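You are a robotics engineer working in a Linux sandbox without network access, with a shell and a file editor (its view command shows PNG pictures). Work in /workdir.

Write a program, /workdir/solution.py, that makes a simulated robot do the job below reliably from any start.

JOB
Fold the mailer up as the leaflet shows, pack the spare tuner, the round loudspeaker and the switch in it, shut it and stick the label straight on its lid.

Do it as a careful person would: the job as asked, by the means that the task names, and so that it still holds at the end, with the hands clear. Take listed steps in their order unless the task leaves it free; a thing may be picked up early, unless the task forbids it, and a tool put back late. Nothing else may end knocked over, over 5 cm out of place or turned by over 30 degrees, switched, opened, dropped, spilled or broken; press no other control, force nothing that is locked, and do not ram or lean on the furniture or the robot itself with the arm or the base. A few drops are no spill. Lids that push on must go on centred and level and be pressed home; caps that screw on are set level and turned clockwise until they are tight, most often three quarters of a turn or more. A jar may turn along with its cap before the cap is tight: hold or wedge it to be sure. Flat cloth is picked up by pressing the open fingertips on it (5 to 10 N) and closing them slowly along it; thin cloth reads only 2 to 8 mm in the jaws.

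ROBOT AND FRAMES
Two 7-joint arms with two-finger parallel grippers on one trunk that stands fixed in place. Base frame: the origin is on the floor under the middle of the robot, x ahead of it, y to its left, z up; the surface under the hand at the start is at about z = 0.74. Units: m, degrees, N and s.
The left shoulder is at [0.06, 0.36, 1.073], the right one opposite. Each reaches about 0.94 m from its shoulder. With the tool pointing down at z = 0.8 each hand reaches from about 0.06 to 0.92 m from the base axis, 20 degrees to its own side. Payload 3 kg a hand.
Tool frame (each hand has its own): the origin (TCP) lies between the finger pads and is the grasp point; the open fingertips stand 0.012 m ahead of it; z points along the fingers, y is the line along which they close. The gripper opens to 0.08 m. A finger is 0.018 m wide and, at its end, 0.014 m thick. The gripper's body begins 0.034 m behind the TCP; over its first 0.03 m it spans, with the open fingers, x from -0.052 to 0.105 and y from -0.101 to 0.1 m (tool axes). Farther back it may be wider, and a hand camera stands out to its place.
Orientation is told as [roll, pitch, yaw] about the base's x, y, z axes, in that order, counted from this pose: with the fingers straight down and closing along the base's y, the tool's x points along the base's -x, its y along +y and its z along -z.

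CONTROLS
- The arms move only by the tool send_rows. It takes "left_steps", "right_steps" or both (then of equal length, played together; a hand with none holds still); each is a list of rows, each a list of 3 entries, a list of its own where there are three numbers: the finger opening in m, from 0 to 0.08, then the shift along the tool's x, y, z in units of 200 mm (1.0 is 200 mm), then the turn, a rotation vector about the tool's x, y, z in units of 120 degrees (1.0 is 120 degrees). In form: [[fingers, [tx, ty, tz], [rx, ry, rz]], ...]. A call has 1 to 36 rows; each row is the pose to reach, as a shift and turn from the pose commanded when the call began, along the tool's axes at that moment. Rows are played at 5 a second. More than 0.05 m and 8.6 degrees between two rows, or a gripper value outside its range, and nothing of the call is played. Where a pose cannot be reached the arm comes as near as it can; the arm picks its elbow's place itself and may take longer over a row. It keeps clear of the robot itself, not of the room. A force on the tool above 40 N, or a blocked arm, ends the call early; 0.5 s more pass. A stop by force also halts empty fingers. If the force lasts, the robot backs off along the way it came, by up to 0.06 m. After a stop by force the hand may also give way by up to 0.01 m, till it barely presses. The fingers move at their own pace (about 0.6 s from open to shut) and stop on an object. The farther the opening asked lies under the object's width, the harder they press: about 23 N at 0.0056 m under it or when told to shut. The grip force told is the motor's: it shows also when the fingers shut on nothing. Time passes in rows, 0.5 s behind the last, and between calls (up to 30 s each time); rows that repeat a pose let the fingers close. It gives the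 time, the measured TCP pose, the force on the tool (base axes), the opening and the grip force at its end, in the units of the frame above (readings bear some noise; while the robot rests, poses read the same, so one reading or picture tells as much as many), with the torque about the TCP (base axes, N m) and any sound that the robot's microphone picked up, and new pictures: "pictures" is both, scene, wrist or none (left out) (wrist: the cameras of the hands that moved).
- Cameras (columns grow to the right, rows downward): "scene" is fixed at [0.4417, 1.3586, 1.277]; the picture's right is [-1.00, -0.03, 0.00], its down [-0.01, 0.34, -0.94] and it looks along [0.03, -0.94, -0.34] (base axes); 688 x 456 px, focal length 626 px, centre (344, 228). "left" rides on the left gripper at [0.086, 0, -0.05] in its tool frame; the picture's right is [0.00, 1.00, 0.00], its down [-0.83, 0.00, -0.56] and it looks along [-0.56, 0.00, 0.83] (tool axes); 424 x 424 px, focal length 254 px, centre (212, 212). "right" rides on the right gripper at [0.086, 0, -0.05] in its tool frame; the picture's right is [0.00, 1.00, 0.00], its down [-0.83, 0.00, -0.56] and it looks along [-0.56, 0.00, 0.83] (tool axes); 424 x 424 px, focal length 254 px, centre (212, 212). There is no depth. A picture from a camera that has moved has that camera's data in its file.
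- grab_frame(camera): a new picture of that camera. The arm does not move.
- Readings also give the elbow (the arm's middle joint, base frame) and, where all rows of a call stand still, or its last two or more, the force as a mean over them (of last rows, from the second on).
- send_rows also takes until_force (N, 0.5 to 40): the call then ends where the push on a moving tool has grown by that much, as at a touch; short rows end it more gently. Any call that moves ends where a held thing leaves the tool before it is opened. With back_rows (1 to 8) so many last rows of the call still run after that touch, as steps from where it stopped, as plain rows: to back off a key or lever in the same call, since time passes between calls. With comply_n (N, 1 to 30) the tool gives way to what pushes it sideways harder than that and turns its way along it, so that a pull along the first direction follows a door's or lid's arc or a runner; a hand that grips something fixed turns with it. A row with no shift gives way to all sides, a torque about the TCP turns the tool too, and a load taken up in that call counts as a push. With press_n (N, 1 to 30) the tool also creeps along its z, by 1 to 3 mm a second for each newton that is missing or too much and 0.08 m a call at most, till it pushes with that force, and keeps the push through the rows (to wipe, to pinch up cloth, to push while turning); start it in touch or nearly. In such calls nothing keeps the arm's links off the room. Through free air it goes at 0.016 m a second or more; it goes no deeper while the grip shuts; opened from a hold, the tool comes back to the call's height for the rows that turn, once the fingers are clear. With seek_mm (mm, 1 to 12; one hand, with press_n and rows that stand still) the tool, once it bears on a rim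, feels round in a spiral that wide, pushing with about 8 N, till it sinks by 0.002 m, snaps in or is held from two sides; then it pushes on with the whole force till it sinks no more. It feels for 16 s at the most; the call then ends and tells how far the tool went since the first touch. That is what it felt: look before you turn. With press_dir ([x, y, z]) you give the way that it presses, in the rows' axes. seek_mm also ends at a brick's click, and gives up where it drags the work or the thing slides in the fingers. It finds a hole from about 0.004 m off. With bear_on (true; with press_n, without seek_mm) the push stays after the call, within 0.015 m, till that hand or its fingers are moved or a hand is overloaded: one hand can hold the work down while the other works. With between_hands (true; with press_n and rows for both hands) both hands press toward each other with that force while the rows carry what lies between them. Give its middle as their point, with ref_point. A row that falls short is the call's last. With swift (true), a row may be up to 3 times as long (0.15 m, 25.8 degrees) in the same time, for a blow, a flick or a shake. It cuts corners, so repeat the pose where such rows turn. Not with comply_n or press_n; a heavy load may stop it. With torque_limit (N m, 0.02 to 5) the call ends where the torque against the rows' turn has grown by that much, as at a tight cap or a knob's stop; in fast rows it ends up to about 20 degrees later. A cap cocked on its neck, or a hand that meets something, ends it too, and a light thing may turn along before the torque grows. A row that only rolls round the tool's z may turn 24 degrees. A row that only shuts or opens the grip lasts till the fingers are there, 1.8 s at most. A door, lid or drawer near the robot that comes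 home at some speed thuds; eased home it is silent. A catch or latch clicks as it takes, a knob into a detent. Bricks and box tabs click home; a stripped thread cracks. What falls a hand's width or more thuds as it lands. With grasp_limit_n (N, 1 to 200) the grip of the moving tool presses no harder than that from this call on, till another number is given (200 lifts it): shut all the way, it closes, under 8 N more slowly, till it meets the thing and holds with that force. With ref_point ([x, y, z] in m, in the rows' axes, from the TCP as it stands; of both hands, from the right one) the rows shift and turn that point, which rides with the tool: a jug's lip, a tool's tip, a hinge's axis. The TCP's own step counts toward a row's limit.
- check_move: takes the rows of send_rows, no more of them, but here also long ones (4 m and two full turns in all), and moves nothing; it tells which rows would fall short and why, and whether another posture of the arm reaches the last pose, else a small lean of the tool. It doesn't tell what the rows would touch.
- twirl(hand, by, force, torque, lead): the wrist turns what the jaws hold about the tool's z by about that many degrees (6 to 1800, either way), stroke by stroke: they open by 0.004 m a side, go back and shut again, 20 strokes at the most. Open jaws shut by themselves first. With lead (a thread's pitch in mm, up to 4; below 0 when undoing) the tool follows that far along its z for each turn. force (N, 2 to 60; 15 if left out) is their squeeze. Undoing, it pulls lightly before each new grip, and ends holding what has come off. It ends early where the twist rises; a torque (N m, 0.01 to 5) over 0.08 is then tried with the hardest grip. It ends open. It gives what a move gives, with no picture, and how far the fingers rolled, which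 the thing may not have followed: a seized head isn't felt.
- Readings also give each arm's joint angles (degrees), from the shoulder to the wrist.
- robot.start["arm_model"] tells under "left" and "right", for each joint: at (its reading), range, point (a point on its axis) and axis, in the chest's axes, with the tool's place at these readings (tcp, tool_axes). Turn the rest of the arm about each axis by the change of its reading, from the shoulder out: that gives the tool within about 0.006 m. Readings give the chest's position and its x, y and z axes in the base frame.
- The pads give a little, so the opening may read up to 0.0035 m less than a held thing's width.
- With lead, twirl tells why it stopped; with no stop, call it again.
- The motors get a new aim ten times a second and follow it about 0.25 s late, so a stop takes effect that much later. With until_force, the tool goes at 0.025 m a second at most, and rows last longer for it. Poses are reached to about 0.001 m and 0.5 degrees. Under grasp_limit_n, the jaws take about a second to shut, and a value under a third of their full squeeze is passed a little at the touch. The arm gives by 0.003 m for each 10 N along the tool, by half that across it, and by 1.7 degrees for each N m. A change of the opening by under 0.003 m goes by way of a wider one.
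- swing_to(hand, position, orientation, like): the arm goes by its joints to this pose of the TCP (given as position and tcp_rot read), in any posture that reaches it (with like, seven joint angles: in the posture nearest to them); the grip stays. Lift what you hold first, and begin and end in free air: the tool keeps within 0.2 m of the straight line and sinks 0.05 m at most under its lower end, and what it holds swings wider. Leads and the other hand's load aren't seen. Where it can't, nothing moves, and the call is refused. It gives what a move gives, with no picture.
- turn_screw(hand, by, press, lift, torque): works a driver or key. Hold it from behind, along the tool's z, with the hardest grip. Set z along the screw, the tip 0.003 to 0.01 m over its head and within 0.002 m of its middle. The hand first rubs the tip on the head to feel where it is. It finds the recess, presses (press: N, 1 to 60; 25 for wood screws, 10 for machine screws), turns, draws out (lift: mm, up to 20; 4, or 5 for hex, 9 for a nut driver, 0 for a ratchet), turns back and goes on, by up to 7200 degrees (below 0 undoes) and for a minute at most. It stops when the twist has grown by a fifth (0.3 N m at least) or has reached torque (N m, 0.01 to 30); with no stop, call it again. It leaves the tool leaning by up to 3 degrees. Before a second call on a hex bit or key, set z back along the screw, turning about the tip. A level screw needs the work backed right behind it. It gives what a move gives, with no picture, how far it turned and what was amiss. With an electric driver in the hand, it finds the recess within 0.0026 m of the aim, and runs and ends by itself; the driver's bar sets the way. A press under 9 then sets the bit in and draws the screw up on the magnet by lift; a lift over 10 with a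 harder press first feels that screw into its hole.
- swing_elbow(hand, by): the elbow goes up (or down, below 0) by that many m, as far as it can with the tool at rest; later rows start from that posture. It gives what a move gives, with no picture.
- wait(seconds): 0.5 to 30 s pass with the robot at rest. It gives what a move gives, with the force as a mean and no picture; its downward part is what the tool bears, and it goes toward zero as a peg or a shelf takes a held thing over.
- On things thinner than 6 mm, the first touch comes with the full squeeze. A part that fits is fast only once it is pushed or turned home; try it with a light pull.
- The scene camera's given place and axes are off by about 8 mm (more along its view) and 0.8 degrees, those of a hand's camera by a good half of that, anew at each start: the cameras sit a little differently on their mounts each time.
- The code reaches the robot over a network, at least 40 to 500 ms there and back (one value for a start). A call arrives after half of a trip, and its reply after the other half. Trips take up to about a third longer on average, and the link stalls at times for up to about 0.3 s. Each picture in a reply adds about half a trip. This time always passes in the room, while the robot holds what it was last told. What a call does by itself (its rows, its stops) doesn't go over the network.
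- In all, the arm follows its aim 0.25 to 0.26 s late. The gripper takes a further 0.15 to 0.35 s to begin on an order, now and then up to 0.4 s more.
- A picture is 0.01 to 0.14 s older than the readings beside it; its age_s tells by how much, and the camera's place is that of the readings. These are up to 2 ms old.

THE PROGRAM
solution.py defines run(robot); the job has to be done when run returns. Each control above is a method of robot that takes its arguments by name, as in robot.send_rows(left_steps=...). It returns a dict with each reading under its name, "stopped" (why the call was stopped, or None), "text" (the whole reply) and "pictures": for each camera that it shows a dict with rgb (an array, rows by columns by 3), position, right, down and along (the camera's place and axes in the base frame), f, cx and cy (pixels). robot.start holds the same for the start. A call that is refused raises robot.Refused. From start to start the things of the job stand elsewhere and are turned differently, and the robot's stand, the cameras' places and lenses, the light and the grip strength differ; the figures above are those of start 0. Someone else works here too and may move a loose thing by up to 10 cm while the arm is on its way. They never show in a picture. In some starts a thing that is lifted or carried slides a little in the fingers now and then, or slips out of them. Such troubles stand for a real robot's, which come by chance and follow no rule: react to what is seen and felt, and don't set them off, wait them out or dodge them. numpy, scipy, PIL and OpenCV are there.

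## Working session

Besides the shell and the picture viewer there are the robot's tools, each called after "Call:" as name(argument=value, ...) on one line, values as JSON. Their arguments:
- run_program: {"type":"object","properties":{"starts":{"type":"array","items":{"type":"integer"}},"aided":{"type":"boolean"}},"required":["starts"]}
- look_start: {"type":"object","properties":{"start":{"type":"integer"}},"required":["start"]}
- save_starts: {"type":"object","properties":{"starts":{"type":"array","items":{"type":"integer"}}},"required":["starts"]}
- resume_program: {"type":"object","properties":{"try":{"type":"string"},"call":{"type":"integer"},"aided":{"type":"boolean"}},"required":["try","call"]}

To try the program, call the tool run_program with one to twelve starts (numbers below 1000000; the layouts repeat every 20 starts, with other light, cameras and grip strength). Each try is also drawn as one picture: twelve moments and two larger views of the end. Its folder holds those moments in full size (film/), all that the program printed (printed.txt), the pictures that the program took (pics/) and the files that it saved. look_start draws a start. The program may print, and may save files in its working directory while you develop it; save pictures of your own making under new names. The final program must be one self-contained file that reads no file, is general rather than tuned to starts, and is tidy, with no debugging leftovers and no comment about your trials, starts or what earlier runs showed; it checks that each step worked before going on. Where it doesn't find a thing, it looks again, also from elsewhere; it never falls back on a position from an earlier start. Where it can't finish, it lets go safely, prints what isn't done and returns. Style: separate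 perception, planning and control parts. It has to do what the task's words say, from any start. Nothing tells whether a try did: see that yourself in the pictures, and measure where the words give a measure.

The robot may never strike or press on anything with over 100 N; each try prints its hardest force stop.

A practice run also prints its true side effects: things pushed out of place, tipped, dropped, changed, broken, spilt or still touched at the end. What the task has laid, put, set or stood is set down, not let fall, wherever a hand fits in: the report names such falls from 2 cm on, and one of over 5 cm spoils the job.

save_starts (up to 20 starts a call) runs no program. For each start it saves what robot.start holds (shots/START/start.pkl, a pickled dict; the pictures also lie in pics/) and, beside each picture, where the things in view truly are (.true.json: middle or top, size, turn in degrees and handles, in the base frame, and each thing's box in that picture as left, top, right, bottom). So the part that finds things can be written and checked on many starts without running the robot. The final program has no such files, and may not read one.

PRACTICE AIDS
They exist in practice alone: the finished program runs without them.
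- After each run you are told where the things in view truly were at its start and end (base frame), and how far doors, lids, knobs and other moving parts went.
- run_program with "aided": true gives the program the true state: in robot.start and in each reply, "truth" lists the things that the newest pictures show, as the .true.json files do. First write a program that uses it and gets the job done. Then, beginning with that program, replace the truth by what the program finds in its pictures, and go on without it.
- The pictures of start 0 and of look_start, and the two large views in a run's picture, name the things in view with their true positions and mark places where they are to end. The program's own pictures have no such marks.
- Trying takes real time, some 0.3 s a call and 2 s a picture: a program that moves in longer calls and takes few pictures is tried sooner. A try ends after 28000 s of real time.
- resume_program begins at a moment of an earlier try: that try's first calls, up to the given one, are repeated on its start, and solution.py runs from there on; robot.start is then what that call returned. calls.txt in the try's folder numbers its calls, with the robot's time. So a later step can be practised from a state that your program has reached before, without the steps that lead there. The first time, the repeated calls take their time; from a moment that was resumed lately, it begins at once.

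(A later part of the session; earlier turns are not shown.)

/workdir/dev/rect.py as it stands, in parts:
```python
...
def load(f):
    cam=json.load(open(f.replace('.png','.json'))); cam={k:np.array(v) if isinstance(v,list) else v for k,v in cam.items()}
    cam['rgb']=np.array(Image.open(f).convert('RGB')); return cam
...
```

```bash
cd /workdir; cat src/steps.py; cat dev/t1.py dev/dbg.py dev/build.py dev/last.sh
```

```text
TIP = 12.3
FINGER_X = 8.6
HIGH = 285.0
BACK_CHAIN = TUCK_Y + TUCK - BASE_Y


def press_pose(x, y, posture, grip, z=CARD):
    """The fingertips stand over this place, their lowest corner at this height."""
    droop = np.abs(tool_axes(posture)[2, :2]) @ (FINGER_X - 1, grip / 2 + 13)
    return make_pose((x, y, z + droop), posture, grip, (0, 0, TIP))


def arc_point(crease, outward, angle, radius, under):
    """A point of a panel that stands at this angle, `under` below the middle of the card."""
    reach = radius * cos(angle) + under * sin(angle)
    return vec(crease[0] + outward[0] * reach, crease[1] + outward[1] * reach,
               CARD / 2 + radius * sin(angle) - under * cos(angle))


def push_pose(crease, outward, length, angle, posture, grip, gap=0.0, depth=9.0):
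    """The fingers' narrow side pushes a panel from behind: at its rim while it is low, then on its face."""
    axes = tool_axes(posture)
    face = -np.sign(axes[:2, 0] @ outward)
    slope = bearing((-axes[:2, 2] @ outward, -axes[2, 2]))
    if angle <= slope:
        point, at = arc_point(crease, outward, angle, length, CARD / 2), (face * (FINGER_X + gap), 0, TIP - depth)
    else:
        point, at = arc_point(crease, outward, angle, length - depth, CARD / 2 + gap), (face * FINGER_X, 0, TIP)
    return make_pose(point, posture, grip, at)


class Job:
    def __init__(self, robot):
        self.arms = Arms(robot)
        self.box = None
        self.angles = {}
        self.models = {hand: ArmModel(robot.start, hand) for hand in HANDS}
        self.wall_y = -670

    def here(self, hand):
        return self.box.local(self.arms.aim[hand])

    def go(self, paths, **options):
        """Move along paths given in the mailer's frame."""
        stopped = self.arms.move({hand: self.box.place(path) for hand, path in paths.items()}, **options)
        if stopped and 'until_force' not in options:
            raise Trouble(stopped)
        return stopped

    def force(self, hand):
        return self.box.axes.T @ self.arms.force(hand)

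    def best_posture(self, hand, poses):
        other = OTHER[hand]
        beside = outline_points(self.models[other].forward(self.arms.joints(other)[None])[0])[0]
        return self.models[hand].best_posture(dense(poses), beside, self.wall_y)

    def enter(self, hand, path, then=()):
        """Come down on the path's first pose from high above, in a posture that can follow all of the path."""
        above = raised(path[0], HIGH)
        self.go({hand: shifted(raised(self.here(hand), HIGH))})
        joints, strain = self.best_posture(hand, [*self.box.place([above, *path]), *then])
        self.planned(hand, joints, strain)
        stopped = self.arms.swing(hand, self.box.place(above), joints)
        if stopped:
            raise Trouble(stopped)
        self.go({hand: [shifted(raised(path[0], path[0][2] + 25)), path[0]]})

    def hop(self, hand, goal, height):
        self.go({hand: [raised(self.here(hand), height), raised(goal, height), goal]})

    def park(self, hand):
        """Draw the hand straight up, then out to its own side."""
        top = raised(self.here(hand), HIGH)
        self.go({hand: top})
        goal = self.box.local(vec(400, self.box.origin[1] * 0.4 - SIDE[hand] * 300, 740 + HIGH, 180, 0, 0, top[6]))
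        joints, strain = self.best_posture(hand, self.box.place([goal]))
        self.arms.swing(hand, self.box.place(goal), joints)

    def press(self, hand, pose, newtons=20.0):
        """Set the fingertips down from just above and bear on the card."""
        self.go({hand: shifted(pose, z=-5)}, speed=7, rest=2)
        missing = newtons - self.force(hand)[2]
        self.go({hand: shifted(self.here(hand), z=-np.clip(0.4 * missing, -3, 6))}, speed=7, rest=2)
        self.report('pressed', hand)

    def lift(self, hand, by=30.0):
        self.go({hand: shifted(self.here(hand), z=by)})

    def raise_front_wall(self):
        lifter = 'right' if self.box.axes[1, 1] > 0 else 'left'
        holder = OTHER[lifter]
        crease, outward, posture = (0, -BASE_Y), vec(0, -1), (-90, 0, 0)

        def prise(angle, radius):
            return make_pose(arc_point(crease, outward, angle, radius, 1.5), posture, 50, (-FINGER_X, 0, TIP))

        def push(angle, gap):
            return push_pose(crease, outward, 54.5, angle, posture, 50, gap)

        hold = press_pose(0, 26, (90, 15, 0), 80)
        self.park(lifter)
        self.enter(holder, [shifted(hold, z=6), shifted(hold, y=104)])
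        self.enter(lifter, [shifted(prise(0, 59), z=6), push(45, 0)])
        self.press(holder, hold, 26)
        self.go({lifter: shifted(prise(0, 59), z=-0.3)}, speed=6)
        self.go({lifter: shifted(prise(0, 50), z=-0.2)}, speed=5, rest=2)
        for _ in range(4):
            self.report('edge', lifter)
            missing = 17 + self.force(lifter)[1]
            if missing < 1.5:
                break
            self.go({lifter: shifted(self.here(lifter), y=min(0.5 * missing, 4))}, speed=5, rest=2)
        rim = self.box.local(self.arms.pose(lifter))[1] + FINGER_X
        radius = rim + 54.5 - self.here(lifter)[1] - FINGER_X
        crease = (0, rim + 54.5)
        self.go({lifter: [prise(angle, radius) for angle in span(3, 45, 3)]})
        self.report('prised', lifter)
        self.go({lifter: [prise(36, 53), prise(26, 57), prise(15, 62)]}, speed=40)
        self.report('released', lifter)
        hold = press_pose(0, 130, (90, 8, 0), 80)
        self.hop(holder, shifted(hold, z=6), 35)
        self.press(holder, hold)
        crease = (0, -BASE_Y)
        self.enter(lifter, [push(14, 8), *[push(angle, 0) for angle in (45, 90, 140)]])
        self.go({lifter: [push(14, 4), push(14, -2)]}, speed=20)
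        self.go({lifter: [push(angle, -2) for angle in span(14, 140, 8)]}, speed=80, rest=2)
        self.report('over', lifter)
        self.arms.wait(30)
        self.report('held', lifter)
        self.go({lifter: [push(angle, 1) for angle in span(140, 70, 8)]}, speed=80)
        self.report('back', lifter)
        self.angles['front wall'] = 82
        self.go({lifter: shifted(self.here(lifter), z=70), holder: shifted(self.here(holder), z=110)})

    def take_front_wall(self, hand, x, lean=0.0, frames=(), then=()):
        pose = on_side(hand, make_pose((x, -BASE_Y, 42), (0, lean, 0), 44))
        self.enter(hand, [shifted(pose, z=35), pose], [*[frame.place(pose) for frame in frames], *then])
        self.go({hand: pose}, speed=80)
        self.go({hand: shifted(pose, grip=0)}, rest=3)
        self.report('gripped', hand)

    def drag(self, hand, frames):
        held = self.here(hand)
        stopped = self.arms.move({hand: [frame.place(held) for frame in frames]}, speed=80, spin=20)
        self.box = frames[-1]
        self.report('dragged', hand)

    def relocate(self):
        self.park('left')
        self.park('right')
        goal = Frame((390, -70, 740), -90)
        frames = [Frame(self.box.origin + (goal.origin - self.box.origin) * t,
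                        self.box.yaw + wrap(goal.yaw - self.box.yaw) * t) for t in np.linspace(0, 1, 10)]
        self.take_front_wall('left', 72, 0, frames)
        self.drag('left', frames)

    def crease_back_wall(self):
        x = self.here('left')[0]
        hold = press_pose(68, 76, (83, 14, 15), 0)
        self.enter('right', [shifted(hold, z=6)])
        self.press('right', hold)

        def carried(angle):
            return make_pose(arc_point((x, BASE_Y), (0, -1), angle, 2 * BASE_Y, 0), (180, 0, angle / 4), 0, (0, 0, 40.5))

        for top in (45, 55):
            self.go({'left': [carried(angle) for angle in span(0, top, 5)]}, speed=60, rest=2)
            self.report('base up', 'left', 'scene')
            self.arms.wait(10)
            self.go({'left': [carried(angle) for angle in span(top, 25, 5)]}, speed=60, rest=2)
            self.report('base half', 'left')
            self.lift('right', 70)
            self.go({'left': [carried(angle) for angle in span(25, 0, 5)]}, speed=60, rest=2)
            self.report('base down', 'left', 'scene')
            break
        self.angles['back wall'] = 19
        self.let_go('left')

    def raise_back_wall(self):
        def push(angle, gap, depth=12):
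            return push_pose((10, BASE_Y), vec(0, 1), BACK_CHAIN, angle, (-90, -25, 0), 50, gap, depth)

        hold = press_pose(-192, 0, (180, 5, 0), 50)
        self.enter('left', [shifted(hold, z=6)])
        self.enter('right', [push(12, 25), *[push(angle, 0) for angle in span(12, 146, 20)]])
        self.press('left', hold)
        self.go({'right': [push(12, 0), push(20, 0), push(30, 0)]}, speed=30, rest=2)
        self.report('30', 'right', 'scene')
        for a, b in ((30, 60), (60, 100), (100, 146)):
            self.go({'right': [push(angle, 0) for angle in span(a, b, 5)]}, speed=100, rest=2)
            self.report(b, 'right', 'scene')
        self.arms.wait(30)
        self.report('held', 'right')
        self.go({'right': [push(angle, 0) for angle in span(146, 70, 5)]}, speed=100, rest=2)
        self.report('back', 'right', 'scene')
        self.angles['back wall'] = 80
        self.go({'right': shifted(self.here('right'), y=15, z=20)})
        self.park('right')

    def let_go(self, hand):
        self.go({hand: shifted(self.here(hand), grip=40)}, rest=2)
        self.go({hand: shifted(self.here(hand), y=-8, z=60)})

    def fold_ears(self, side):
        anchor = OTHER[side]
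        self.park(side)
        frames = [Frame((505, -5 if side == 'right' else -120, 740), -90)]
        self.take_front_wall(anchor, 72, 15, frames)
        self.drag(anchor, frames)
        self.go({anchor: shifted(self.here(anchor), z=-2)}, speed=10)
        for wall in ('front', 'back'):
            def at(angle, gap=0.0):
                return on_side(side, ear_pose(wall, angle, gap))

            start = at(0, 16 if wall == 'back' else 10)
            outside = shifted(start, x=SIDE[side] * (35 if wall == 'back' else 0), z=45)
            self.enter(side, [outside, start, *[at(angle) for angle in span(0, 160, 20)]])
            self.go({side: [shifted(outside, z=-45), start]}, speed=80)
            self.report('at ' + wall, side, side)
            for a, b in ((0, 45), (45, 90), (90, 130), (130, 160)):
                self.go({side: [at(angle) for angle in span(a, b, 8)]}, speed=70, rest=2)
                self.report(b, side + ' ' + anchor)
            self.arms.wait(8)
            self.report('held', side, 'scene ' + side)
            self.go({side: [at(angle, 2) for angle in span(160, 75, 10)] + [at(75, 25)]}, speed=70)
            self.report('back', side, side)
            self.angles[f'{side} {wall} ear'] = 90
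        self.let_go(anchor)
        self.report('ears', None, 'scene')

    def crease_side(self, side):
        self.park(OTHER[side])
        frames = [Frame((505, -30 if side == 'right' else -120, 740), -90)]
        held = make_pose((62, -BASE_Y, 42), (0, -14, 0), 0)
        path = on_side(side, [shifted(rolled(held, angle), z=1) for angle in span(0, 52, 6)])
        self.take_front_wall(side, 62, -14, frames, frames[-1].place(path))
        self.drag(side, frames)
        for part in (path[:4], path[4:7], path[7:]):
            self.go({side: part}, speed=60, spin=20, rest=2)
            self.report('rolled', side, 'scene')
            log(self.arms.reading[side + '_moment'])
        self.arms.wait(10)
        self.go({side: [*path[::-1], on_side(side, held)]}, speed=60, spin=20, rest=2)
        self.report('level', side, 'scene')
        self.angles[side + ' outer wall'] = 24
        self.let_go(side)

    def roll_side(self, side):
        anchor = OTHER[side]
        self.park(side)
        self.take_front_wall(anchor, 72 if side == 'right' else 62, 24)
        self.go({anchor: shifted(self.here(anchor), z=-3)}, speed=10)
        rise = on_side(side, [flap_pose(angle) for angle in span(18, 90, 8)])
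        start = on_side(side, flap_pose(18, 12))
        self.enter(side, [start, *rise, on_side(side, roll_pose(120, 50))])
        self.report('at flap', side, side)
        self.go({side: rise[:4]}, speed=40, rest=2)
        self.report('42', side + ' ' + anchor)
        self.go({side: rise[4:]}, speed=60, rest=2)
        self.report('90', side + ' ' + anchor, 'scene')
        for stage in (((10, 12), (25, 30), (40, 45)), ((55, 60), (70, 70), (85, 70)), ((95, 70), (105, 66), (112, 50)),
                      ((125, 44), (140, 36)), ((150, 30), (160, 24)), ((170, 17), (180, 10))):
            self.go({side: on_side(side, [roll_pose(*step) for step in stage])}, speed=40, rest=3)
            self.report(stage[-1], side + ' ' + anchor, side)
        self.go({side: shifted(self.here(side), grip=0)}, rest=4)
        self.report('shut', side + ' ' + anchor, 'scene')
        for _ in range(3):
            self.go({side: shifted(self.here(side), z=-2)}, speed=10, rest=3)
            self.report('down', side + ' ' + anchor)
        self.go({side: shifted(self.here(side), grip=40)}, rest=3)
        self.report('open', side + ' ' + anchor, side)
STEPS = [('raise_front_wall',), ('relocate',), ('crease_back_wall',), ('raise_back_wall',), ('fold_ears', 'right'), ('fold_ears', 'left'), ('crease_side', 'right'), ('roll_side', 'right')]
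def run(robot):
    job = begin(robot)
    names = ['_'.join(s) for s in STEPS] + ['end']
    try:
        for s in STEPS[names.index(STATE['name']) if STATE else 0:]:
            mark(job, '_'.join(s))
            getattr(job, s[0])(*s[1:])
        mark(job, 'end')
    except Trouble as e:
        log('TROUBLE', e); job.report('trouble', 'left right', 'scene left right')


import json
np.set_printoptions(precision=1, suppress=True, linewidth=200)
def log(*a):
    with open('log.txt', 'a') as f: print(*a, file=f)
TRUTH = {}; CALL = [CALL0]; SEEN = {}
_note = Arms.note
def note(self, r):
    CALL[0] += 1
    extra = [l for l in r['text'].split('\n') if not (l.split(':')[0].replace('left_', '').replace('right_', '') in ('clock', 'position', 'tcp_rot', 'ft_force', 'mean force', 'moment', 'gripper_width', 'gripper_force', 'joint angles', 'elbow', 'chest position', 'chest axes', 'taken', 'stops so far', 'still pressing with') or 'joints allow' in l)]
    if extra: log('  #', CALL[0], ' | '.join(extra)[:300])
    for t in r.get('truth') or []: TRUTH[t['name']] = t; SEEN[t['name']] = CALL[0]
    return _note(self, r)
Arms.note = note
def ang(n): return TRUTH.get('mailer ' + n, {}).get('now')
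def angles(names=None):
    out = []
    for n, t in sorted(TRUTH.items()):
        if 'now' in t and abs(t['now']) > 2.5:
            w = n.split()[1:]
            out.append(''.join(x[0] for x in w) + ('' if SEEN[n] == CALL[0] else '?') + f"={t['now']:.0f}")
    return ' '.join(out)
def true_box():
    A = [(0, 0)]; B = [TRUTH['mailer']['centre'][:2]]
    piv = {'front wall': (0, -53.5), 'back wall': (0, 53.5), 'left outer wall': (-93.2, 0), 'right outer wall': (93.2, 0)}
    cur = {n[7:]: t['now'] for n, t in TRUTH.items() if 'now' in t and n.startswith('mailer ')}
    for sd, sg in SIDE.items():
        piv.update({sd + ' back ear': (sg * 90, 81.8), sd + ' front ear': (sg * 90, -81.8), sd + ' inner wall': (sg * 155.1, 0), sd + ' wall top': (sg * 148.2, 0), sd + ' lid wing': (sg * 82, 158.7)})
    piv.update({'lid': (0, 108.5), 'tuck flap': (0, 212)})
    for n, p in piv.items():
        if SEEN.get('mailer ' + n) == SEEN['mailer']:
            q = n; ok = True
            while PANELS[q][0] != 'base':
                q = PANELS[q][0]; ok &= SEEN.get('mailer ' + q) == SEEN['mailer']
            if ok: A.append(panel_points(n, cur, (*p, 1.5))[:2]); B.append(TRUTH['mailer ' + n]['pivot'][:2])
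    A = np.array(A); B = np.array(B) * 1000; a = A - A.mean(0); b = B - B.mean(0)
    yaw = np.degrees(np.arctan2((a[:, 0] * b[:, 1] - a[:, 1] * b[:, 0]).sum(), (a * b).sum())) if len(A) > 3 else TRUTH['mailer']['yaw']
    o = B.mean(0) - yaw_matrix(yaw)[:2, :2] @ A.mean(0)
    return Frame((*o, 740), yaw)
def report(self, tag, hand=None, picture=None):
    if picture:
        for p in picture.split(): self.arms.look(p)
    s = f'[{CALL[0]}] {tag}'
    for h in (hand or '').split():
        s += f' {h[0]}:{self.box.local(self.arms.pose(h))[:3]} F{self.force(h)} g{self.arms.opening(h):.1f}'
    if 'mailer' in TRUTH:
        t = true_box(); d = self.box.to_local(t.origin)
        s += f" | d({d[0]:.1f},{d[1]:.1f},{wrap(t.yaw - self.box.yaw):.1f}) z{TRUTH['mailer']['centre'][2] * 1000 - 741.5:.0f} t{TRUTH['mailer'].get('tilt')} " + angles()
    log(s)
Job.report = report
def mark(job, name):
    st = dict(name=name, call=CALL[0], aim={h: job.arms.aim[h].tolist() for h in HANDS}, box=[job.box.origin.tolist(), job.box.yaw], truth=TRUTH, angles=job.angles)
    with open('marks.txt', 'a') as f: print(json.dumps(st), file=f)
    log('==', name, 'call', CALL[0])
def begin(robot):
    job = Job(robot)
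    if STATE:
        TRUTH.update(STATE['truth']); SEEN.update({n: -1 for n in TRUTH})
        job.arms.aim = {h: np.array(v) for h, v in STATE['aim'].items()}; job.box = Frame(*STATE['box']); job.angles = STATE.get('angles') or {'front wall': 82, 'back wall': 19}
    for t in robot.start.get('truth') or []: TRUTH[t['name']] = t; SEEN[t['name']] = CALL[0]
    if not STATE and TRUTH: job.box = true_box()
    return job
def planned(self, hand, joints, strain): log('   posture', hand, joints.round(), 'strain %.1f' % strain, self.models[hand].worst)
Job.planned = planned
import sys,json,glob
# build.py tail.py [run mark]
tail=sys.argv[1]; st=None; c0=0
if len(sys.argv)>2:
    d=glob.glob(f'/workdir/runs/{int(sys.argv[2]):03d}_*')[0]
    st=[json.loads(l) for l in open(d+'/marks.txt') if json.loads(l)['name']==sys.argv[3]][-1]; c0=st['call']
    print('resume',d.replace('/workdir/',''),c0)
import os
parts=[open(f'/workdir/src/{n}.py').read() for n in('geom','percep','plan','ctl','steps') if os.path.exists(f'/workdir/src/{n}.py')]
src=''.join(parts)+f'\nSTATE={st!r}\nCALL0={c0}\n'+open('/workdir/dev/dbg.py').read()+open(tail).read()
compile(src,'s','exec'); open('/workdir/solution.py','w').write(src)
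d=$(ls -d /workdir/runs/* | tail -${1:-1}); for x in $d; do echo $x; cat $x/log.txt; done
```

```bash
cd /workdir; python dev/build.py dev/t1.py 30 crease_side_right; cat dev/clear.py dev/dry.py; ls runs/030_start16 runs/030_start16/pics | head -50
```

```text
resume runs/030_start16 132
import sys; sys.path.insert(0,'/workdir/src')
from geom import *
from matplotlib_free import inside
np.set_printoptions(precision=1,suppress=True,linewidth=200)
def hand_boxes(g):
    B={}
    for s,n in((1,'f+'),(-1,'f-')):
        for k,(z0,z1,t) in enumerate(((-8,12,14),(-22,-8,20),(-36,-22,26))):
            y=sorted((s*g/2,s*(g/2+t))); B[n+str(k)]=(-9,9,y[0],y[1],z0,z1)
    B['palm']=(-18,18,-101,101,-60,-34); B['palm2']=(-24,24,-103,103,-100,-60); B['palm3']=(-32,32,-45,45,-125,-60)
    B['xbox']=(-52,-18,-17,17,-75,-36); B['cam']=(70,105,-16,16,-70,-34); B['strut']=(45,75,-8,8,-80,-55); B['strut2']=(20,50,-8,8,-92,-68)
    return B
def sdf(P,b):
    lo=np.array(b[::2]);hi=np.array(b[1::2]); q=np.maximum(lo-P,P-hi)
def capsules(pose,shoulder):
    R=tool_axes(pose[3:6]); p=pose[:3]; z=R[:,2]
    C={'wrist':(p-z*140,p-z*215,46)}
    if shoulder is not None:
        w=p-z*207; d=np.array(shoulder)-w; d[2]+=150; d-=z*(d@z); d/=np.linalg.norm(d)
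        C['link6']=(w,w+d*88,58)
    return C
def capd(P,c):
    a,b,r=c; t=np.clip((P-a)@(b-a)/((b-a)@(b-a)),0,1); return np.linalg.norm(P-a-t[:,None]*(b-a),axis=1)-r
_S={}
def samples(n):
    if n not in _S:
        o=np.array(PANELS[n][3],float); X,Y=np.meshgrid(np.arange(o[:,0].min(),o[:,0].max(),5),np.arange(o[:,1].min(),o[:,1].max(),5)); P=np.c_[X.ravel(),Y.ravel()]; P=P[inside(o,P)]
        E=np.vstack([np.linspace(a,b,int(np.linalg.norm(a-b)/3)+2) for a,b in zip(o,np.roll(o,1,0))]); P=np.vstack([P,E]); _S[n]=np.c_[P,np.full(len(P),1.5)]
    return _S[n]
def card(angles,skip=()): return {n:panel_points(n,angles,samples(n)) for n in PANELS if n not in skip}
def hand_dist(pose,P,shoulder=None):
    L=(P-pose[:3])@tool_axes(pose[3:6]); D={k:sdf(L,b).min() for k,b in hand_boxes(pose[6]).items()}
    D.update({k:capd(P,c).min() for k,c in capsules(pose,shoulder).items()}); return D
def hand_pts(pose):
    out=[]
    for b in hand_boxes(pose[6]).values():
        G=np.stack(np.meshgrid(*[span(b[2*i],b[2*i+1],10) for i in range(3)]),-1).reshape(-1,3); out.append(G)
    return np.vstack(out)@tool_axes(pose[3:6]).T+pose[:3]
def vs_card(pose,angles,lim=8,skip=(),C=None):
    out=[]
    for n,P in (C or card(angles,skip)).items():
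        D=hand_dist(pose,P); F={k:v for k,v in D.items() if k[0]=='f'}; O={k:v for k,v in D.items() if k[0]!='f'}
        for E in(F,O):
            k=min(E,key=E.get)
            if E[k]-1.5<lim: out.append(f'{n}/{k}:{E[k]-1.5:.0f}')
    z=hand_pts(pose)[:,2].min()
    if z<lim: out.append(f'table:{z:.0f}')
    return out
def shoulders(xb=400,yb=0): return {'left':vec(-360+yb,60-xb,333),'right':vec(360+yb,60-xb,333)}
def vs_hand(L,R,S=shoulders()):
    D={'L:'+k:v for k,v in hand_dist(L,hand_pts(R),S['left']).items()}
    D.update({'R:'+k:v for k,v in hand_dist(R,hand_pts(L),S['right']).items()})
    for k,(a,b,r) in capsules(L,S['left']).items():
        for j,c in capsules(R,S['right']).items(): D[k+'-'+j]=capd(np.linspace(a,b,12),c).min()-r
    k=min(D,key=D.get); return f'{k}:{D[k]:.0f}'
import sys,os,inspect; sys.path.insert(0,'/workdir/dev')
import clear as K, numpy as np, pickle
from scipy.spatial.transform import Rotation
G={}; os.chdir('/tmp'); exec(compile(open('/workdir/solution.py').read(),'/workdir/solution.py','exec'),G)
from maps import things
os.chdir('/workdir'); s=int(sys.argv[1]) if len(sys.argv)>1 else 16
st=pickle.load(open(f'shots/{s}/start.pkl','rb')); st['truth']=list(things(s).values()); os.chdir('/tmp')
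class Fake:
    start=st
JOB=[None]; A=G['Arms']
def move(self,paths,speed=200.,spin=35.,rest=0,**o):
    job=JOB[0]; paths={h:np.atleast_2d(np.array(p,float)) for h,p in paths.items()}
    rows=self.rows(paths,min(speed,100),min(spin,25)); who=[f for f in inspect.stack()[1:] if f.function not in('go','travel','lift','press','clear','enter','hop','park')][0]
    C=K.card(job.angles); ALL=np.vstack(list(C.values())); hits={}; n=len(next(iter(rows.values())))
    S={h:job.box.to_local((*G['SHOULDER'][h],1073)) for h in G['HANDS']}
    for i in sorted(set(range(0,n,max(1,n//25)))|{n-1}):
        P={h:job.box.local(rows[h][i] if h in rows else self.aim[h]) for h in G['HANDS']}
        k,v=K.vs_hand(P['left'],P['right'],S).rsplit(':',1)
        if float(v)<30: hits['hands '+k]=min(hits.get('hands '+k,99),float(v))
        for h in rows:
            d=rows[h][i][3]-G['wrist_middle'](h,rows[h][i][:3])
            if who.function=='drag' or min(K.hand_dist(P[h],ALL).values())>6: continue
            for t in K.vs_card(P[h],None,4,C=C):
                k,v=t.rsplit(':',1)
                if k=='table' and float(v)>-5: continue
                if '/f' in k:
                    if speed<150 or who.code_context[0].count('grip='): continue
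                    k=k[:-2]
                k=h[0]+' '+k; hits[k]=min(hits.get(k,99),float(v))
    if hits: print(f'{who.function}:{who.code_context[0].strip()[:50]}',{k:int(v) for k,v in hits.items()})
    for h in rows:
        q=Q[h][None]; m=job.models[h]
        for p in rows[h][::2]+rows[h][-1:]:
            q,pts,J,e=m.approach(q,p,2); mg=np.minimum(q-m.limits[:,0],m.limits[:,1]-q).min()
            if mg<3: print('   JOINT LIMIT',who.function,h,q.round()); break
        Q[h]=q[0]; self.aim[h]=rows[h][-1].copy()
Q={h:np.array(st[h+'_joint angles']) for h in G['HANDS']}
def swing(self,h,p,q): Q[h]=q; self.aim[h]=np.r_[p[:6],self.aim[h][6]]
A.swing=swing; A.joints=lambda s,h:Q[h]; G['log']=print
A.move=move; A.wait=lambda *a:None; A.look=lambda *a:None; A.pose=(lambda old:lambda s,h: s.aim[h].copy() if h in s.aim else old(s,h))(A.pose)
A.force=lambda s,h: np.array([0,0,20.]); A.opening=lambda s,h: max(2.7,min(s.aim[h][6],80)) if h in s.aim else 80
G['Job'].report=lambda *a,**k:None; G['mark']=lambda j,n:print('==',n); G['Job'].locate=lambda *a,**k:None
b=G['begin']
def begin(r): JOB[0]=b(r); return JOB[0]
G['begin']=begin; G['run'](Fake())
runs/030_start16:
calls.txt
film
film.png
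log.txt
marks.txt
pics
printed.txt
solution.py

runs/030_start16/pics:
089_right.json
089_right.png
096_scene.json
096_scene.png
097_right.json
097_right.png
099_right.json
099_right.png
105_right.json
105_right.png
112_scene.json
112_scene.png
113_right.json
113_right.png
115_right.json
115_right.png
118_scene.json
118_scene.png
133_left.json
133_left.png
140_scene.json
140_scene.png
141_left.json
141_left.png
143_left.json
143_left.png
148_left.json
148_left.png
155_scene.json
155_scene.png
156_left.json
156_left.png
158_left.json
158_left.png
161_scene.json
161_scene.png
```

View /workdir/start0/pics/000_scene.png

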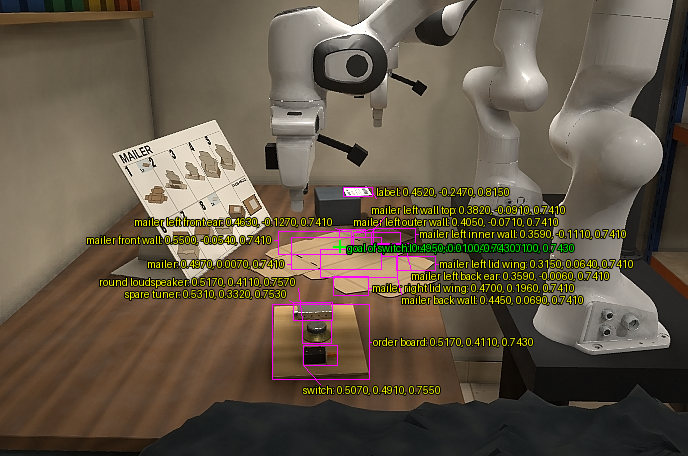

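Call:
resume_program(try="runs/030_start16", call=132, aided=true)

```text
start 16: the program ran to its end; ended at 449 s after 53 calls; force stops 0; side effects: pc mailer front is still touched; pc mailer right inner is still touched; picture: runs/031_start16/film.png
truly, at the start (base frame, m): mailer middle [0.436, -0.097, 0.741], turned -15.0 degrees; spare tuner middle [0.423, 0.311, 0.753], turned -158.0 degrees; mailer inside top [0.437, -0.093, 0.743], turned -15.0 degrees; round loudspeaker middle [0.495, 0.346, 0.757], turned 112.0 degrees; switch middle [0.569, 0.377, 0.755], turned 112.0 degrees; label middle [0.436, -0.42, 0.815], turned -99.0 degrees; mailer right outer wall middle [0.553, -0.127, 0.741], turned to -0.0 degrees (shut 90.0, open 0.0); mailer right wall top middle [0.583, -0.135, 0.741], turned to 0.0 degrees (shut 90.0, open 0.0); mailer right front ear middle [0.525, -0.203, 0.741], turned to -0.0 degrees (shut 90.0, open 0.0); mailer right inner wall middle [0.612, -0.143, 0.741], turned to 0.0 degrees (shut 90.0, open 0.0); mailer right back ear middle [0.566, -0.048, 0.741], turned to 0.0 degrees (shut 90.0, open 0.0); mailer front wall middle [0.415, -0.175, 0.741], turned to 0.0 degrees (shut 90.0, open 0.0); mailer back wall middle [0.456, -0.018, 0.741], turned to -0.0 degrees (shut 90.0, open 0.0); order board middle [0.495, 0.346, 0.743], turned 112.0 degrees; mailer right lid wing middle [0.575, 0.033, 0.741], turned to 0.0 degrees (shut 90.0, open 0.0); mailer tuck flap middle [0.496, 0.132, 0.741], turned to -0.0 degrees (shut 90.0, open 0.0)
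truly, at the end (base frame, m): mailer middle [0.506, -0.03, 0.741], turned -90.0 degrees; spare tuner middle [0.423, 0.311, 0.753], turned -158.0 degrees; round loudspeaker middle [0.495, 0.346, 0.757], turned 112.0 degrees; switch middle [0.569, 0.377, 0.755], turned 112.0 degrees; mailer right outer wall middle [0.506, -0.124, 0.769], turned to 89.1 degrees (shut 90.0, open 0.0); mailer right inner wall middle [0.506, -0.107, 0.778], turned to 109.0 degrees (shut 90.0, open 0.0); mailer right wall top middle [0.506, -0.122, 0.799], turned to 43.6 degrees (shut 90.0, open 0.0); mailer right front ear middle [0.476, -0.12, 0.768], turned to 90.9 degrees (shut 90.0, open 0.0); mailer left front ear middle [0.476, 0.06, 0.768], turned to 87.8 degrees (shut 90.0, open 0.0); mailer front wall middle [0.452, -0.03, 0.769], turned to 89.6 degrees (shut 90.0, open 0.0); mailer left outer wall middle [0.506, 0.091, 0.742], turned to 0.3 degrees (shut 90.0, open 0.0); mailer left back ear middle [0.544, 0.058, 0.773], turned to 95.0 degrees (shut 90.0, open 0.0); mailer left wall top middle [0.506, 0.122, 0.742], turned to -0.1 degrees (shut 90.0, open 0.0); mailer back wall middle [0.566, -0.03, 0.768], turned to 75.3 degrees (shut 90.0, open 0.0); mailer right lid wing middle [0.587, -0.132, 0.846], turned to 0.8 degrees (shut 90.0, open 0.0); mailer left inner wall middle [0.506, 0.152, 0.742], turned to 0.0 degrees (shut 90.0, open 0.0)
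truly, parts that move: mailer right outer wall turns from 90 (shut) to 0 (open) degrees: -0 at the start, -0 to 90.7 on the way, 89.1 at the end; mailer right wall top turns from 90 (shut) to 0 (open) degrees: 0 at the start, 0 to 64.1 on the way, 43.6 at the end; mailer right front ear turns from 90 (shut) to 0 (open) degrees: -0 at the start, -0.9 to 162.6 on the way, 90.9 at the end; mailer right inner wall turns from 90 (shut) to 0 (open) degrees: 0 at the start, 0 to 117.5 on the way, 109 at the end; mailer right back ear turns from 90 (shut) to 0 (open) degrees: 0 at the start, -1.2 to 160.8 on the way, 95 at the end; mailer front wall turns from 90 (shut) to 0 (open) degrees: 0 at the start, 0 to 90.1 on the way, 89.6 at the end; mailer back wall turns from 90 (shut) to 0 (open) degrees: -0 at the start, -0 to 79.8 on the way, 75.3 at the end; mailer right lid wing turns from 90 (shut) to 0 (open) degrees: 0 at the start, 0 to 1 on the way, 0.8 at the end
```

```bash
cd /workdir; sh dev/last.sh
```

```text
/workdir/runs/031_start16
== crease_side_right call 132
   posture right [ 54. -14. -24. 139. -20.  63. -49.] strain 0.8 [0.  0.1 0.  0.  0.  0.4 0.1 0.1]
[139] gripped r:[ 61.1 -54.2  41.4] F[0.  0.2 0.1] g2.7 | d(-1.0,-0.8,0.1) z0 t0 bw=70 fw=90 lbe=95 lfe=96 rbe=96 rfe=92
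[140] dragged r:[ 61.5 -53.5  42.3] F[0.1 0.5 0.1] g2.7 | d(-1.0,0.3,0.1) z0 t1 bw=70 fw=89 lbe=95 lfe=96 rbe=96 rfe=92
[142] rolled r:[ 75.  -53.9  50.8] F[0.1 0.  1.1] g2.7 | d(8.8,0.7,-1.4) z30 t17 bw=70 fw=90 lbe=95 lfe=96 rbe=96 rfe=92 row=14
[-0.15, -0.01, 0.01]
[144] rolled r:[ 89.5 -53.   54.2] F[ 0.2 -0.1  1.1] g2.7 | d(23.5,2.6,-2.8) z56 t34 bw=70 fw=90 lbe=95 lfe=96 rbe=95 rfe=92 row=32
[-0.16, -0.02, 0.01]
[146] rolled r:[106.2 -54.   52.7] F[0.1 0.5 1.3] g2.7 | d(43.6,2.1,-3.6) z76 t51 bw=70 fw=89 lbe=95 lfe=96 rbe=95 rfe=92 row=49
[-0.08, -0.08, 0.01]
[149] level r:[ 61.6 -52.1  42.2] F[ 0.1 -0.2  0.5] g2.7 | d(-0.0,1.5,-0.1) z0 t0 bw=71 fw=90 lbe?=95 lfe=96 rbe=95 rfe=92 row=26
== roll_side_right call 151
   posture left [ -1. -11.  35. 139.  40.  42. -84.] strain 0.2 [0.  0.1 0.  0.  0.  0.  0.1 0. ]
[158] gripped l:[-71.9 -53.5  42.3] F[ 0.   0.2 -0.1] g2.7 | d(-1.1,0.2,0.1) z0 t0 bw=70 fw=90 lbe=95 lfe=88 rbe?=95 rfe=92 row?=26
   posture right [  7. -12.   6. 140.   2.  53.  12.] strain 0.9 [0.  0.  0.8 0.  0.  0.1 0.  0. ]
[163] at flap r:[227.8  -1.4  36.4] F[-1.4  0.6 -0.2] g0.0 | d(-1.1,0.4,0.1) z0 t0 bw=70 fw=90 lbe=95 lfe=88 rbe?=95 rfe=92 row=25
[164] 42 r:[193.   -0.4  77.8] F[0.8 0.4 0.1] g0.0 l:[-71.8 -53.2  42.1] F[ 0.2 -1.   7.8] g2.7 | d(-1.3,0.5,0.2) z0 t0 bw?=70 fw=90 lbe=95 lfe=88 rbe=95 rfe=92 row=38 rwt=3
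[166] 90 r:[107.3  -0.  116.4] F[0.4 0.  0.1] g0.0 l:[-71.9 -53.   42.1] F[-0.1 -0.9  7.8] g2.7 | d(-1.7,0.7,0.3) z0 t0 bw=70 fw=90 lbe=95 lfe=88 rbe?=95 rfe?=92 riw=6 row=84 rwt=7
[168] (40, 45) r:[ 99.8  -0.6 108.7] F[2.  0.7 0.6] g44.4 l:[-72.  -53.1  42.1] F[-0.4 -1.   8. ] g2.7 | d(-1.5,0.6,0.2) z0 t0 bw?=70 fw=90 lbe=95 lfe=88 rbe?=95 rfe=94 riw=14 row=91 rwt=24
[170] (85, 70) r:[91.7 -0.  79.1] F[ 0.5 -1.2  1.8] g69.4 l:[-72.  -53.   42.1] F[-0.3 -0.7  7.5] g2.7 | d(-1.7,0.8,0.2) z0 t0 bw=71 fw=90 lbe=95 lfe=88 rbe?=95 rfe=96 riw=17 row=91 rwt=64
[172] (112, 50) r:[72.5  1.  59.6] F[ 0.8 -0.6  3.3] g50.2 l:[-72.3 -53.   42. ] F[-0.  -0.5  7.8] g2.7 | d(-1.7,1.2,0.4) z-0 t0 bw=71 fw=90 lbe=95 lfe=88 rbe?=95 rfe=97 riw=55 row=91 rwt=55
[174] (140, 36) r:[75.3  0.2 42.1] F[-2.   0.4  5.2] g36.5 l:[-72.1 -53.   42. ] F[ 0.  -0.5  7.4] g2.7 | d(-1.4,0.9,0.2) z-0 t0 bw=71 fw=90 lbe=95 lfe=88 rbe?=95 rfe=97 riw=95 row=89 rwt=43
[176] (160, 24) r:[78.7  0.1 37.7] F[-5.8 -1.7 14.8] g30.2 l:[-72.  -53.   41.9] F[0.5 0.2 7. ] g2.7 | d(-1.1,0.7,0.1) z-0 t0 bw=71 fw=90 lbe=95 lfe=88 rbe?=95 rfe=96 riw=110 row=89 rwt=38
[178] (180, 10) r:[82.5  0.7 35.4] F[-14.4  -2.5  17.7] g26.4 l:[-69.7 -52.8  41.7] F[6.2 1.7 6. ] g2.7 | d(0.8,1.3,0.2) z-0 t0 bw=71 fw=89 lbe=95 lfe=88 rbe?=95 rfe=94 riw=114 row=90 rwt=38
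[180] shut r:[83.1  0.5 34.5] F[-13.5  -2.   16. ] g25.0 l:[-69.6 -52.8  41.7] F[6.5 1.3 6.2] g2.7 | d(1.1,1.1,0.1) z-0 t0 bw=72 fw=89 lbe=95 lfe=88 rbe?=95 rfe=94 riw=114 row=90 rwt=41
[181] down r:[84.3  0.7 32.9] F[-9.4 -4.6 19. ] g22.6 l:[-69.6 -52.8  41.7] F[6.6 1.5 6.2] g2.7 | d(1.1,1.4,0.2) z-0 t0 bw=73 fw=89 lbe=95 lfe=88 rbe?=95 rfe=93 riw=115 row=90 rwt=43
[182] down r:[85.6  0.7 31.8] F[-6.2 -3.  20.5] g20.3 l:[-69.6 -52.8  41.6] F[6.5 1.7 5.7] g2.7 | d(1.0,1.4,0.2) z-0 t0 bw=74 fw=89 lbe=95 lfe=88 rbe?=95 rfe=92 riw=116 row=90 rwt=46
[183] down r:[87.2  0.6 30.5] F[-3.9 -2.6 22.6] g16.9 l:[-69.7 -52.8  41.6] F[5.9 1.5 6. ] g2.7 | d(1.0,1.5,0.2) z-0 t0 bw=74 fw=89 lbe=95 lfe=88 rbe?=95 rfe=91 riw=118 row=90 rwt=50
[185] open r:[86.1  1.  31.7] F[-2.8 -0.8  4. ] g40.9 l:[-70.5 -52.8  41.8] F[3.7 0.7 6.2] g2.7 | d(0.2,0.9,-0.0) z-0 t0 bw=75 fw=90 lbe=95 lfe=88 rbe?=95 rfe=91 riw=109 row=89 rwt=44
== end call 185
```

```bash
cd /workdir; ls runs/031_start16/pics/*.png | xargs -n1 basename | tr '\n' ' '; cat dev/mont.py; cd runs/031_start16/pics; python ../../../dev/mont.py /workdir/view/a.png 4 0.85 $(ls *_right.png)
```

```text
165_scene.png 175_scene.png 177_scene.png 179_scene.png 182_scene.png 197_right.png 200_scene.png 202_right.png 204_right.png 206_right.png 208_right.png 210_right.png 212_right.png 214_scene.png 219_right.png import sys
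from PIL import Image, ImageDraw
def mont(files,out,cols=3,scale=1.0,crop=None):
    ims=[Image.open(f).convert('RGB') for f in files]
    if crop: ims=[i.crop(crop) for i in ims]
    ims=[i.resize((int(i.width*scale),int(i.height*scale)),Image.LANCZOS) for i in ims]
    w=max(i.width for i in ims); h=max(i.height for i in ims); rows=(len(ims)+cols-1)//cols
    W=Image.new('RGB',(w*cols,h*rows))
    for k,i in enumerate(ims):
        ImageDraw.Draw(i).text((3,3),files[k].split('/')[-1],fill=(255,255,0))
        W.paste(i,((k%cols)*w,(k//cols)*h))
    W.save(out)
if __name__=='__main__':
    mont(sys.argv[4:],sys.argv[1],int(sys.argv[2]),float(sys.argv[3]))
```

View /workdir/view/a.png

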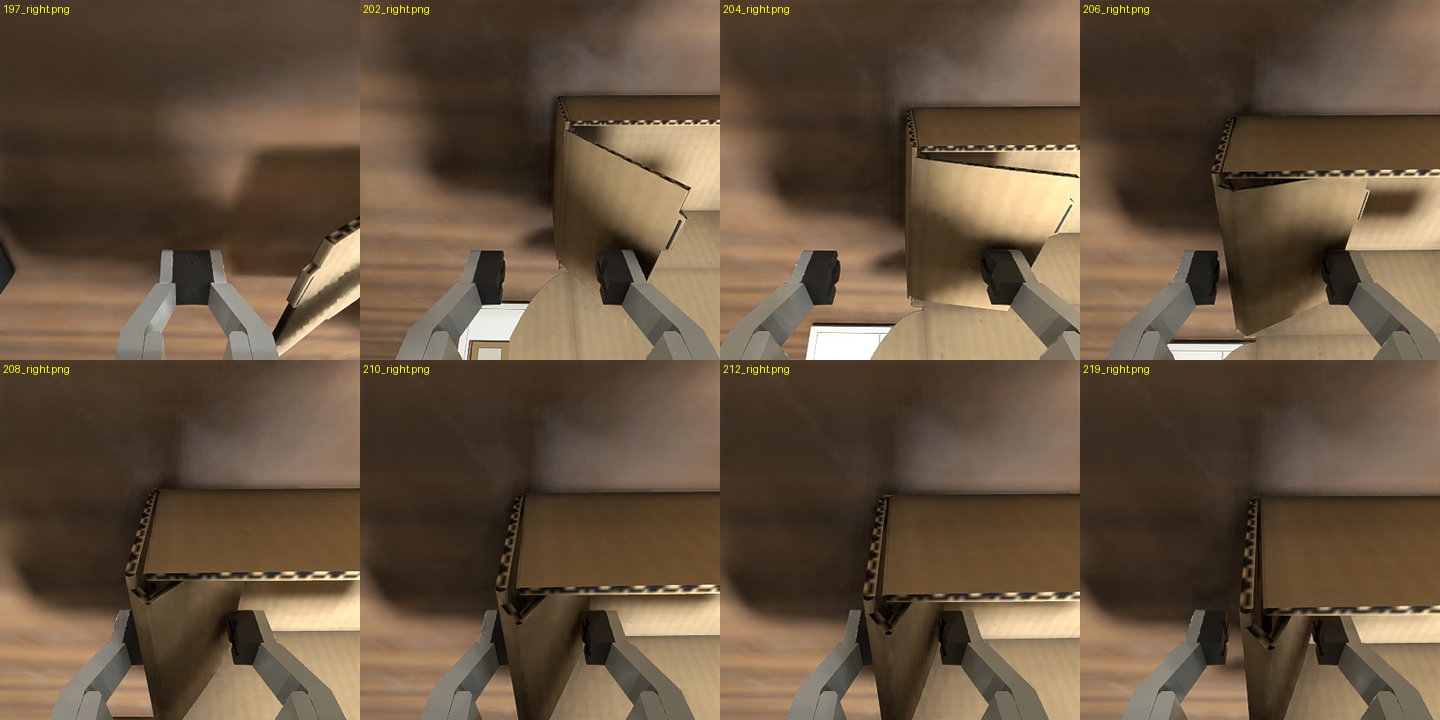

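```bash
cd /workdir; grep -H -E "(fw|bw)=1[2-9][0-9]" runs/*/log.txt | cut -c1-220 | tail -20; cat runs/031_start16/film/../printed.txt | head -5; cat shots/16/pics/*scene*.true.json 2>/dev/null | python -c "
import json,sys
d=json.load(sys.stdin)
for t in (d if isinstance(d,list) else d.get('things',d))[:8]: print(t)" | cut -c1-400
```

```text
runs/023_start16/log.txt:[12] over r:[ -0.2 -29.3  46.1] F[ 1.  -2.9  2. ] g50.1 | d(1.9,5.9,-0.3) z-0 t0 fw=132
runs/023_start16/log.txt:[14] held r:[ -0.6 -29.3  45.8] F[ 0.4 -2.6  1.7] g50.1 | d(2.0,5.5,-0.3) z-0 t0 fw=133
runs/024_start16/log.txt:[13] over r:[ -0.4 -28.9  44.4] F[-2.2 -5.7  4.5] g50.2 | d(1.7,1.6,-0.5) z-0 t0 fw=138 lfe=-3 rfe=-3
runs/024_start16/log.txt:[14] held r:[  0.  -28.5  44. ] F[-1.2 -4.   3.4] g50.2 | d(2.0,1.7,-0.5) z-0 t0 fw=138 lfe=-6 rfe=-6
runs/024_start16/log.txt:[47] 135 r:[  8.8 -70.2 147.2] F[ 0.1  0.5 -0.1] g50.4 | d(-0.9,-1.1,-0.0) z0 t0 bw=128 fw=82 l=8
runs/024_start16/log.txt:[48] held r:[  8.8 -70.2 147.3] F[0.1 0.6 0.4] g50.4 | d(-0.8,-1.2,-0.2) z0 t0 bw=129 fw=82 l=8
runs/025_start16/log.txt:[47] 146 r:[  9.4 -92.3 118.5] F[-0.3 -0.2  1.2] g49.9 | d(0.2,-0.7,-0.2) z0 t0 bw=136 fw=82 l=13
runs/025_start16/log.txt:[48] held r:[  9.4 -92.3 118.5] F[ 0.  -0.1  1.3] g49.9 | d(0.2,-0.6,-0.3) z0 t0 bw=137 fw=82 l=12 rbe=-3
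runs/025_start16/log.txt:[62] 90 r:[146.8 -19.3  33. ] F[ 1.6 -0.8  5.7] g79.7 l:[-68.3 -54.3  39.9] F[-0.1 -0.1 -0. ] g0.2 | d(83.0,22.0,0.0) z44 t54 bw=139 fw=71 l=28 rbe=-8 tf=-32
runs/025_start16/log.txt:[63] 130 r:[124.  -16.7  32.3] F[ 0.7 -0.6  2.1] g79.6 l:[-68.4 -54.3  39.9] F[-0.   0.2  0.2] g0.2 | d(83.0,22.0,0.0) z44 t54 bw=136 fw=71 l=32 rbe=-4 tf=-22
{'name': 'mailer', 'centre': [0.436, -0.097, 0.741], 'size': [0.186, 0.107, 0.003], 'yaw': -15.0, 'tilt': 0, 'foot_top_z': [0.74, 0.743], 'box': [335, 255, 431, 286]}
{'name': 'spare tuner', 'centre': [0.423, 0.311, 0.753], 'size': [0.04, 0.071, 0.015], 'yaw': -158.0, 'tilt': 0, 'foot_top_z': [0.746, 0.761], 'box': [325, 343, 354, 372]}
{'name': 'mailer inside', 'top': [0.437, -0.093, 0.743], 'size': [0.142, 0.08], 'yaw': -15.0}
{'name': 'round loudspeaker', 'centre': [0.495, 0.346, 0.757], 'size': [0.05, 0.05, 0.022], 'yaw': 112.0, 'tilt': 0, 'foot_top_z': [0.746, 0.768], 'box': [273, 348, 305, 373]}
{'name': 'switch', 'centre': [0.569, 0.377, 0.755], 'size': [0.054, 0.03, 0.019], 'yaw': 112.0, 'tilt': 0, 'foot_top_z': [0.746, 0.765], 'box': [227, 349, 248, 374]}
{'name': 'label', 'centre': [0.436, -0.42, 0.815], 'size': [0.08, 0.066, 0.0], 'yaw': -99.0, 'tilt': 0, 'foot_top_z': [0.815, 0.816], 'box': [391, 194, 424, 204]}
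{'name': 'mailer right outer wall', 'centre': [0.553, -0.127, 0.741], 'moves': 'turns', 'axis': [-0.25, -0.97, 0.0], 'pivot': [0.526, -0.12, 0.741], 'now': -0.0, 'shut_open': [90.0, 0.0], 'box': [313, 251, 357, 270]}
{'name': 'mailer right wall top', 'centre': [0.583, -0.135, 0.741], 'moves': 'turns', 'axis': [-0.25, -0.97, 0.0], 'pivot': [0.579, -0.134, 0.741], 'now': 0.0, 'shut_open': [90.0, 0.0], 'box': [312, 251, 336, 266]}
```

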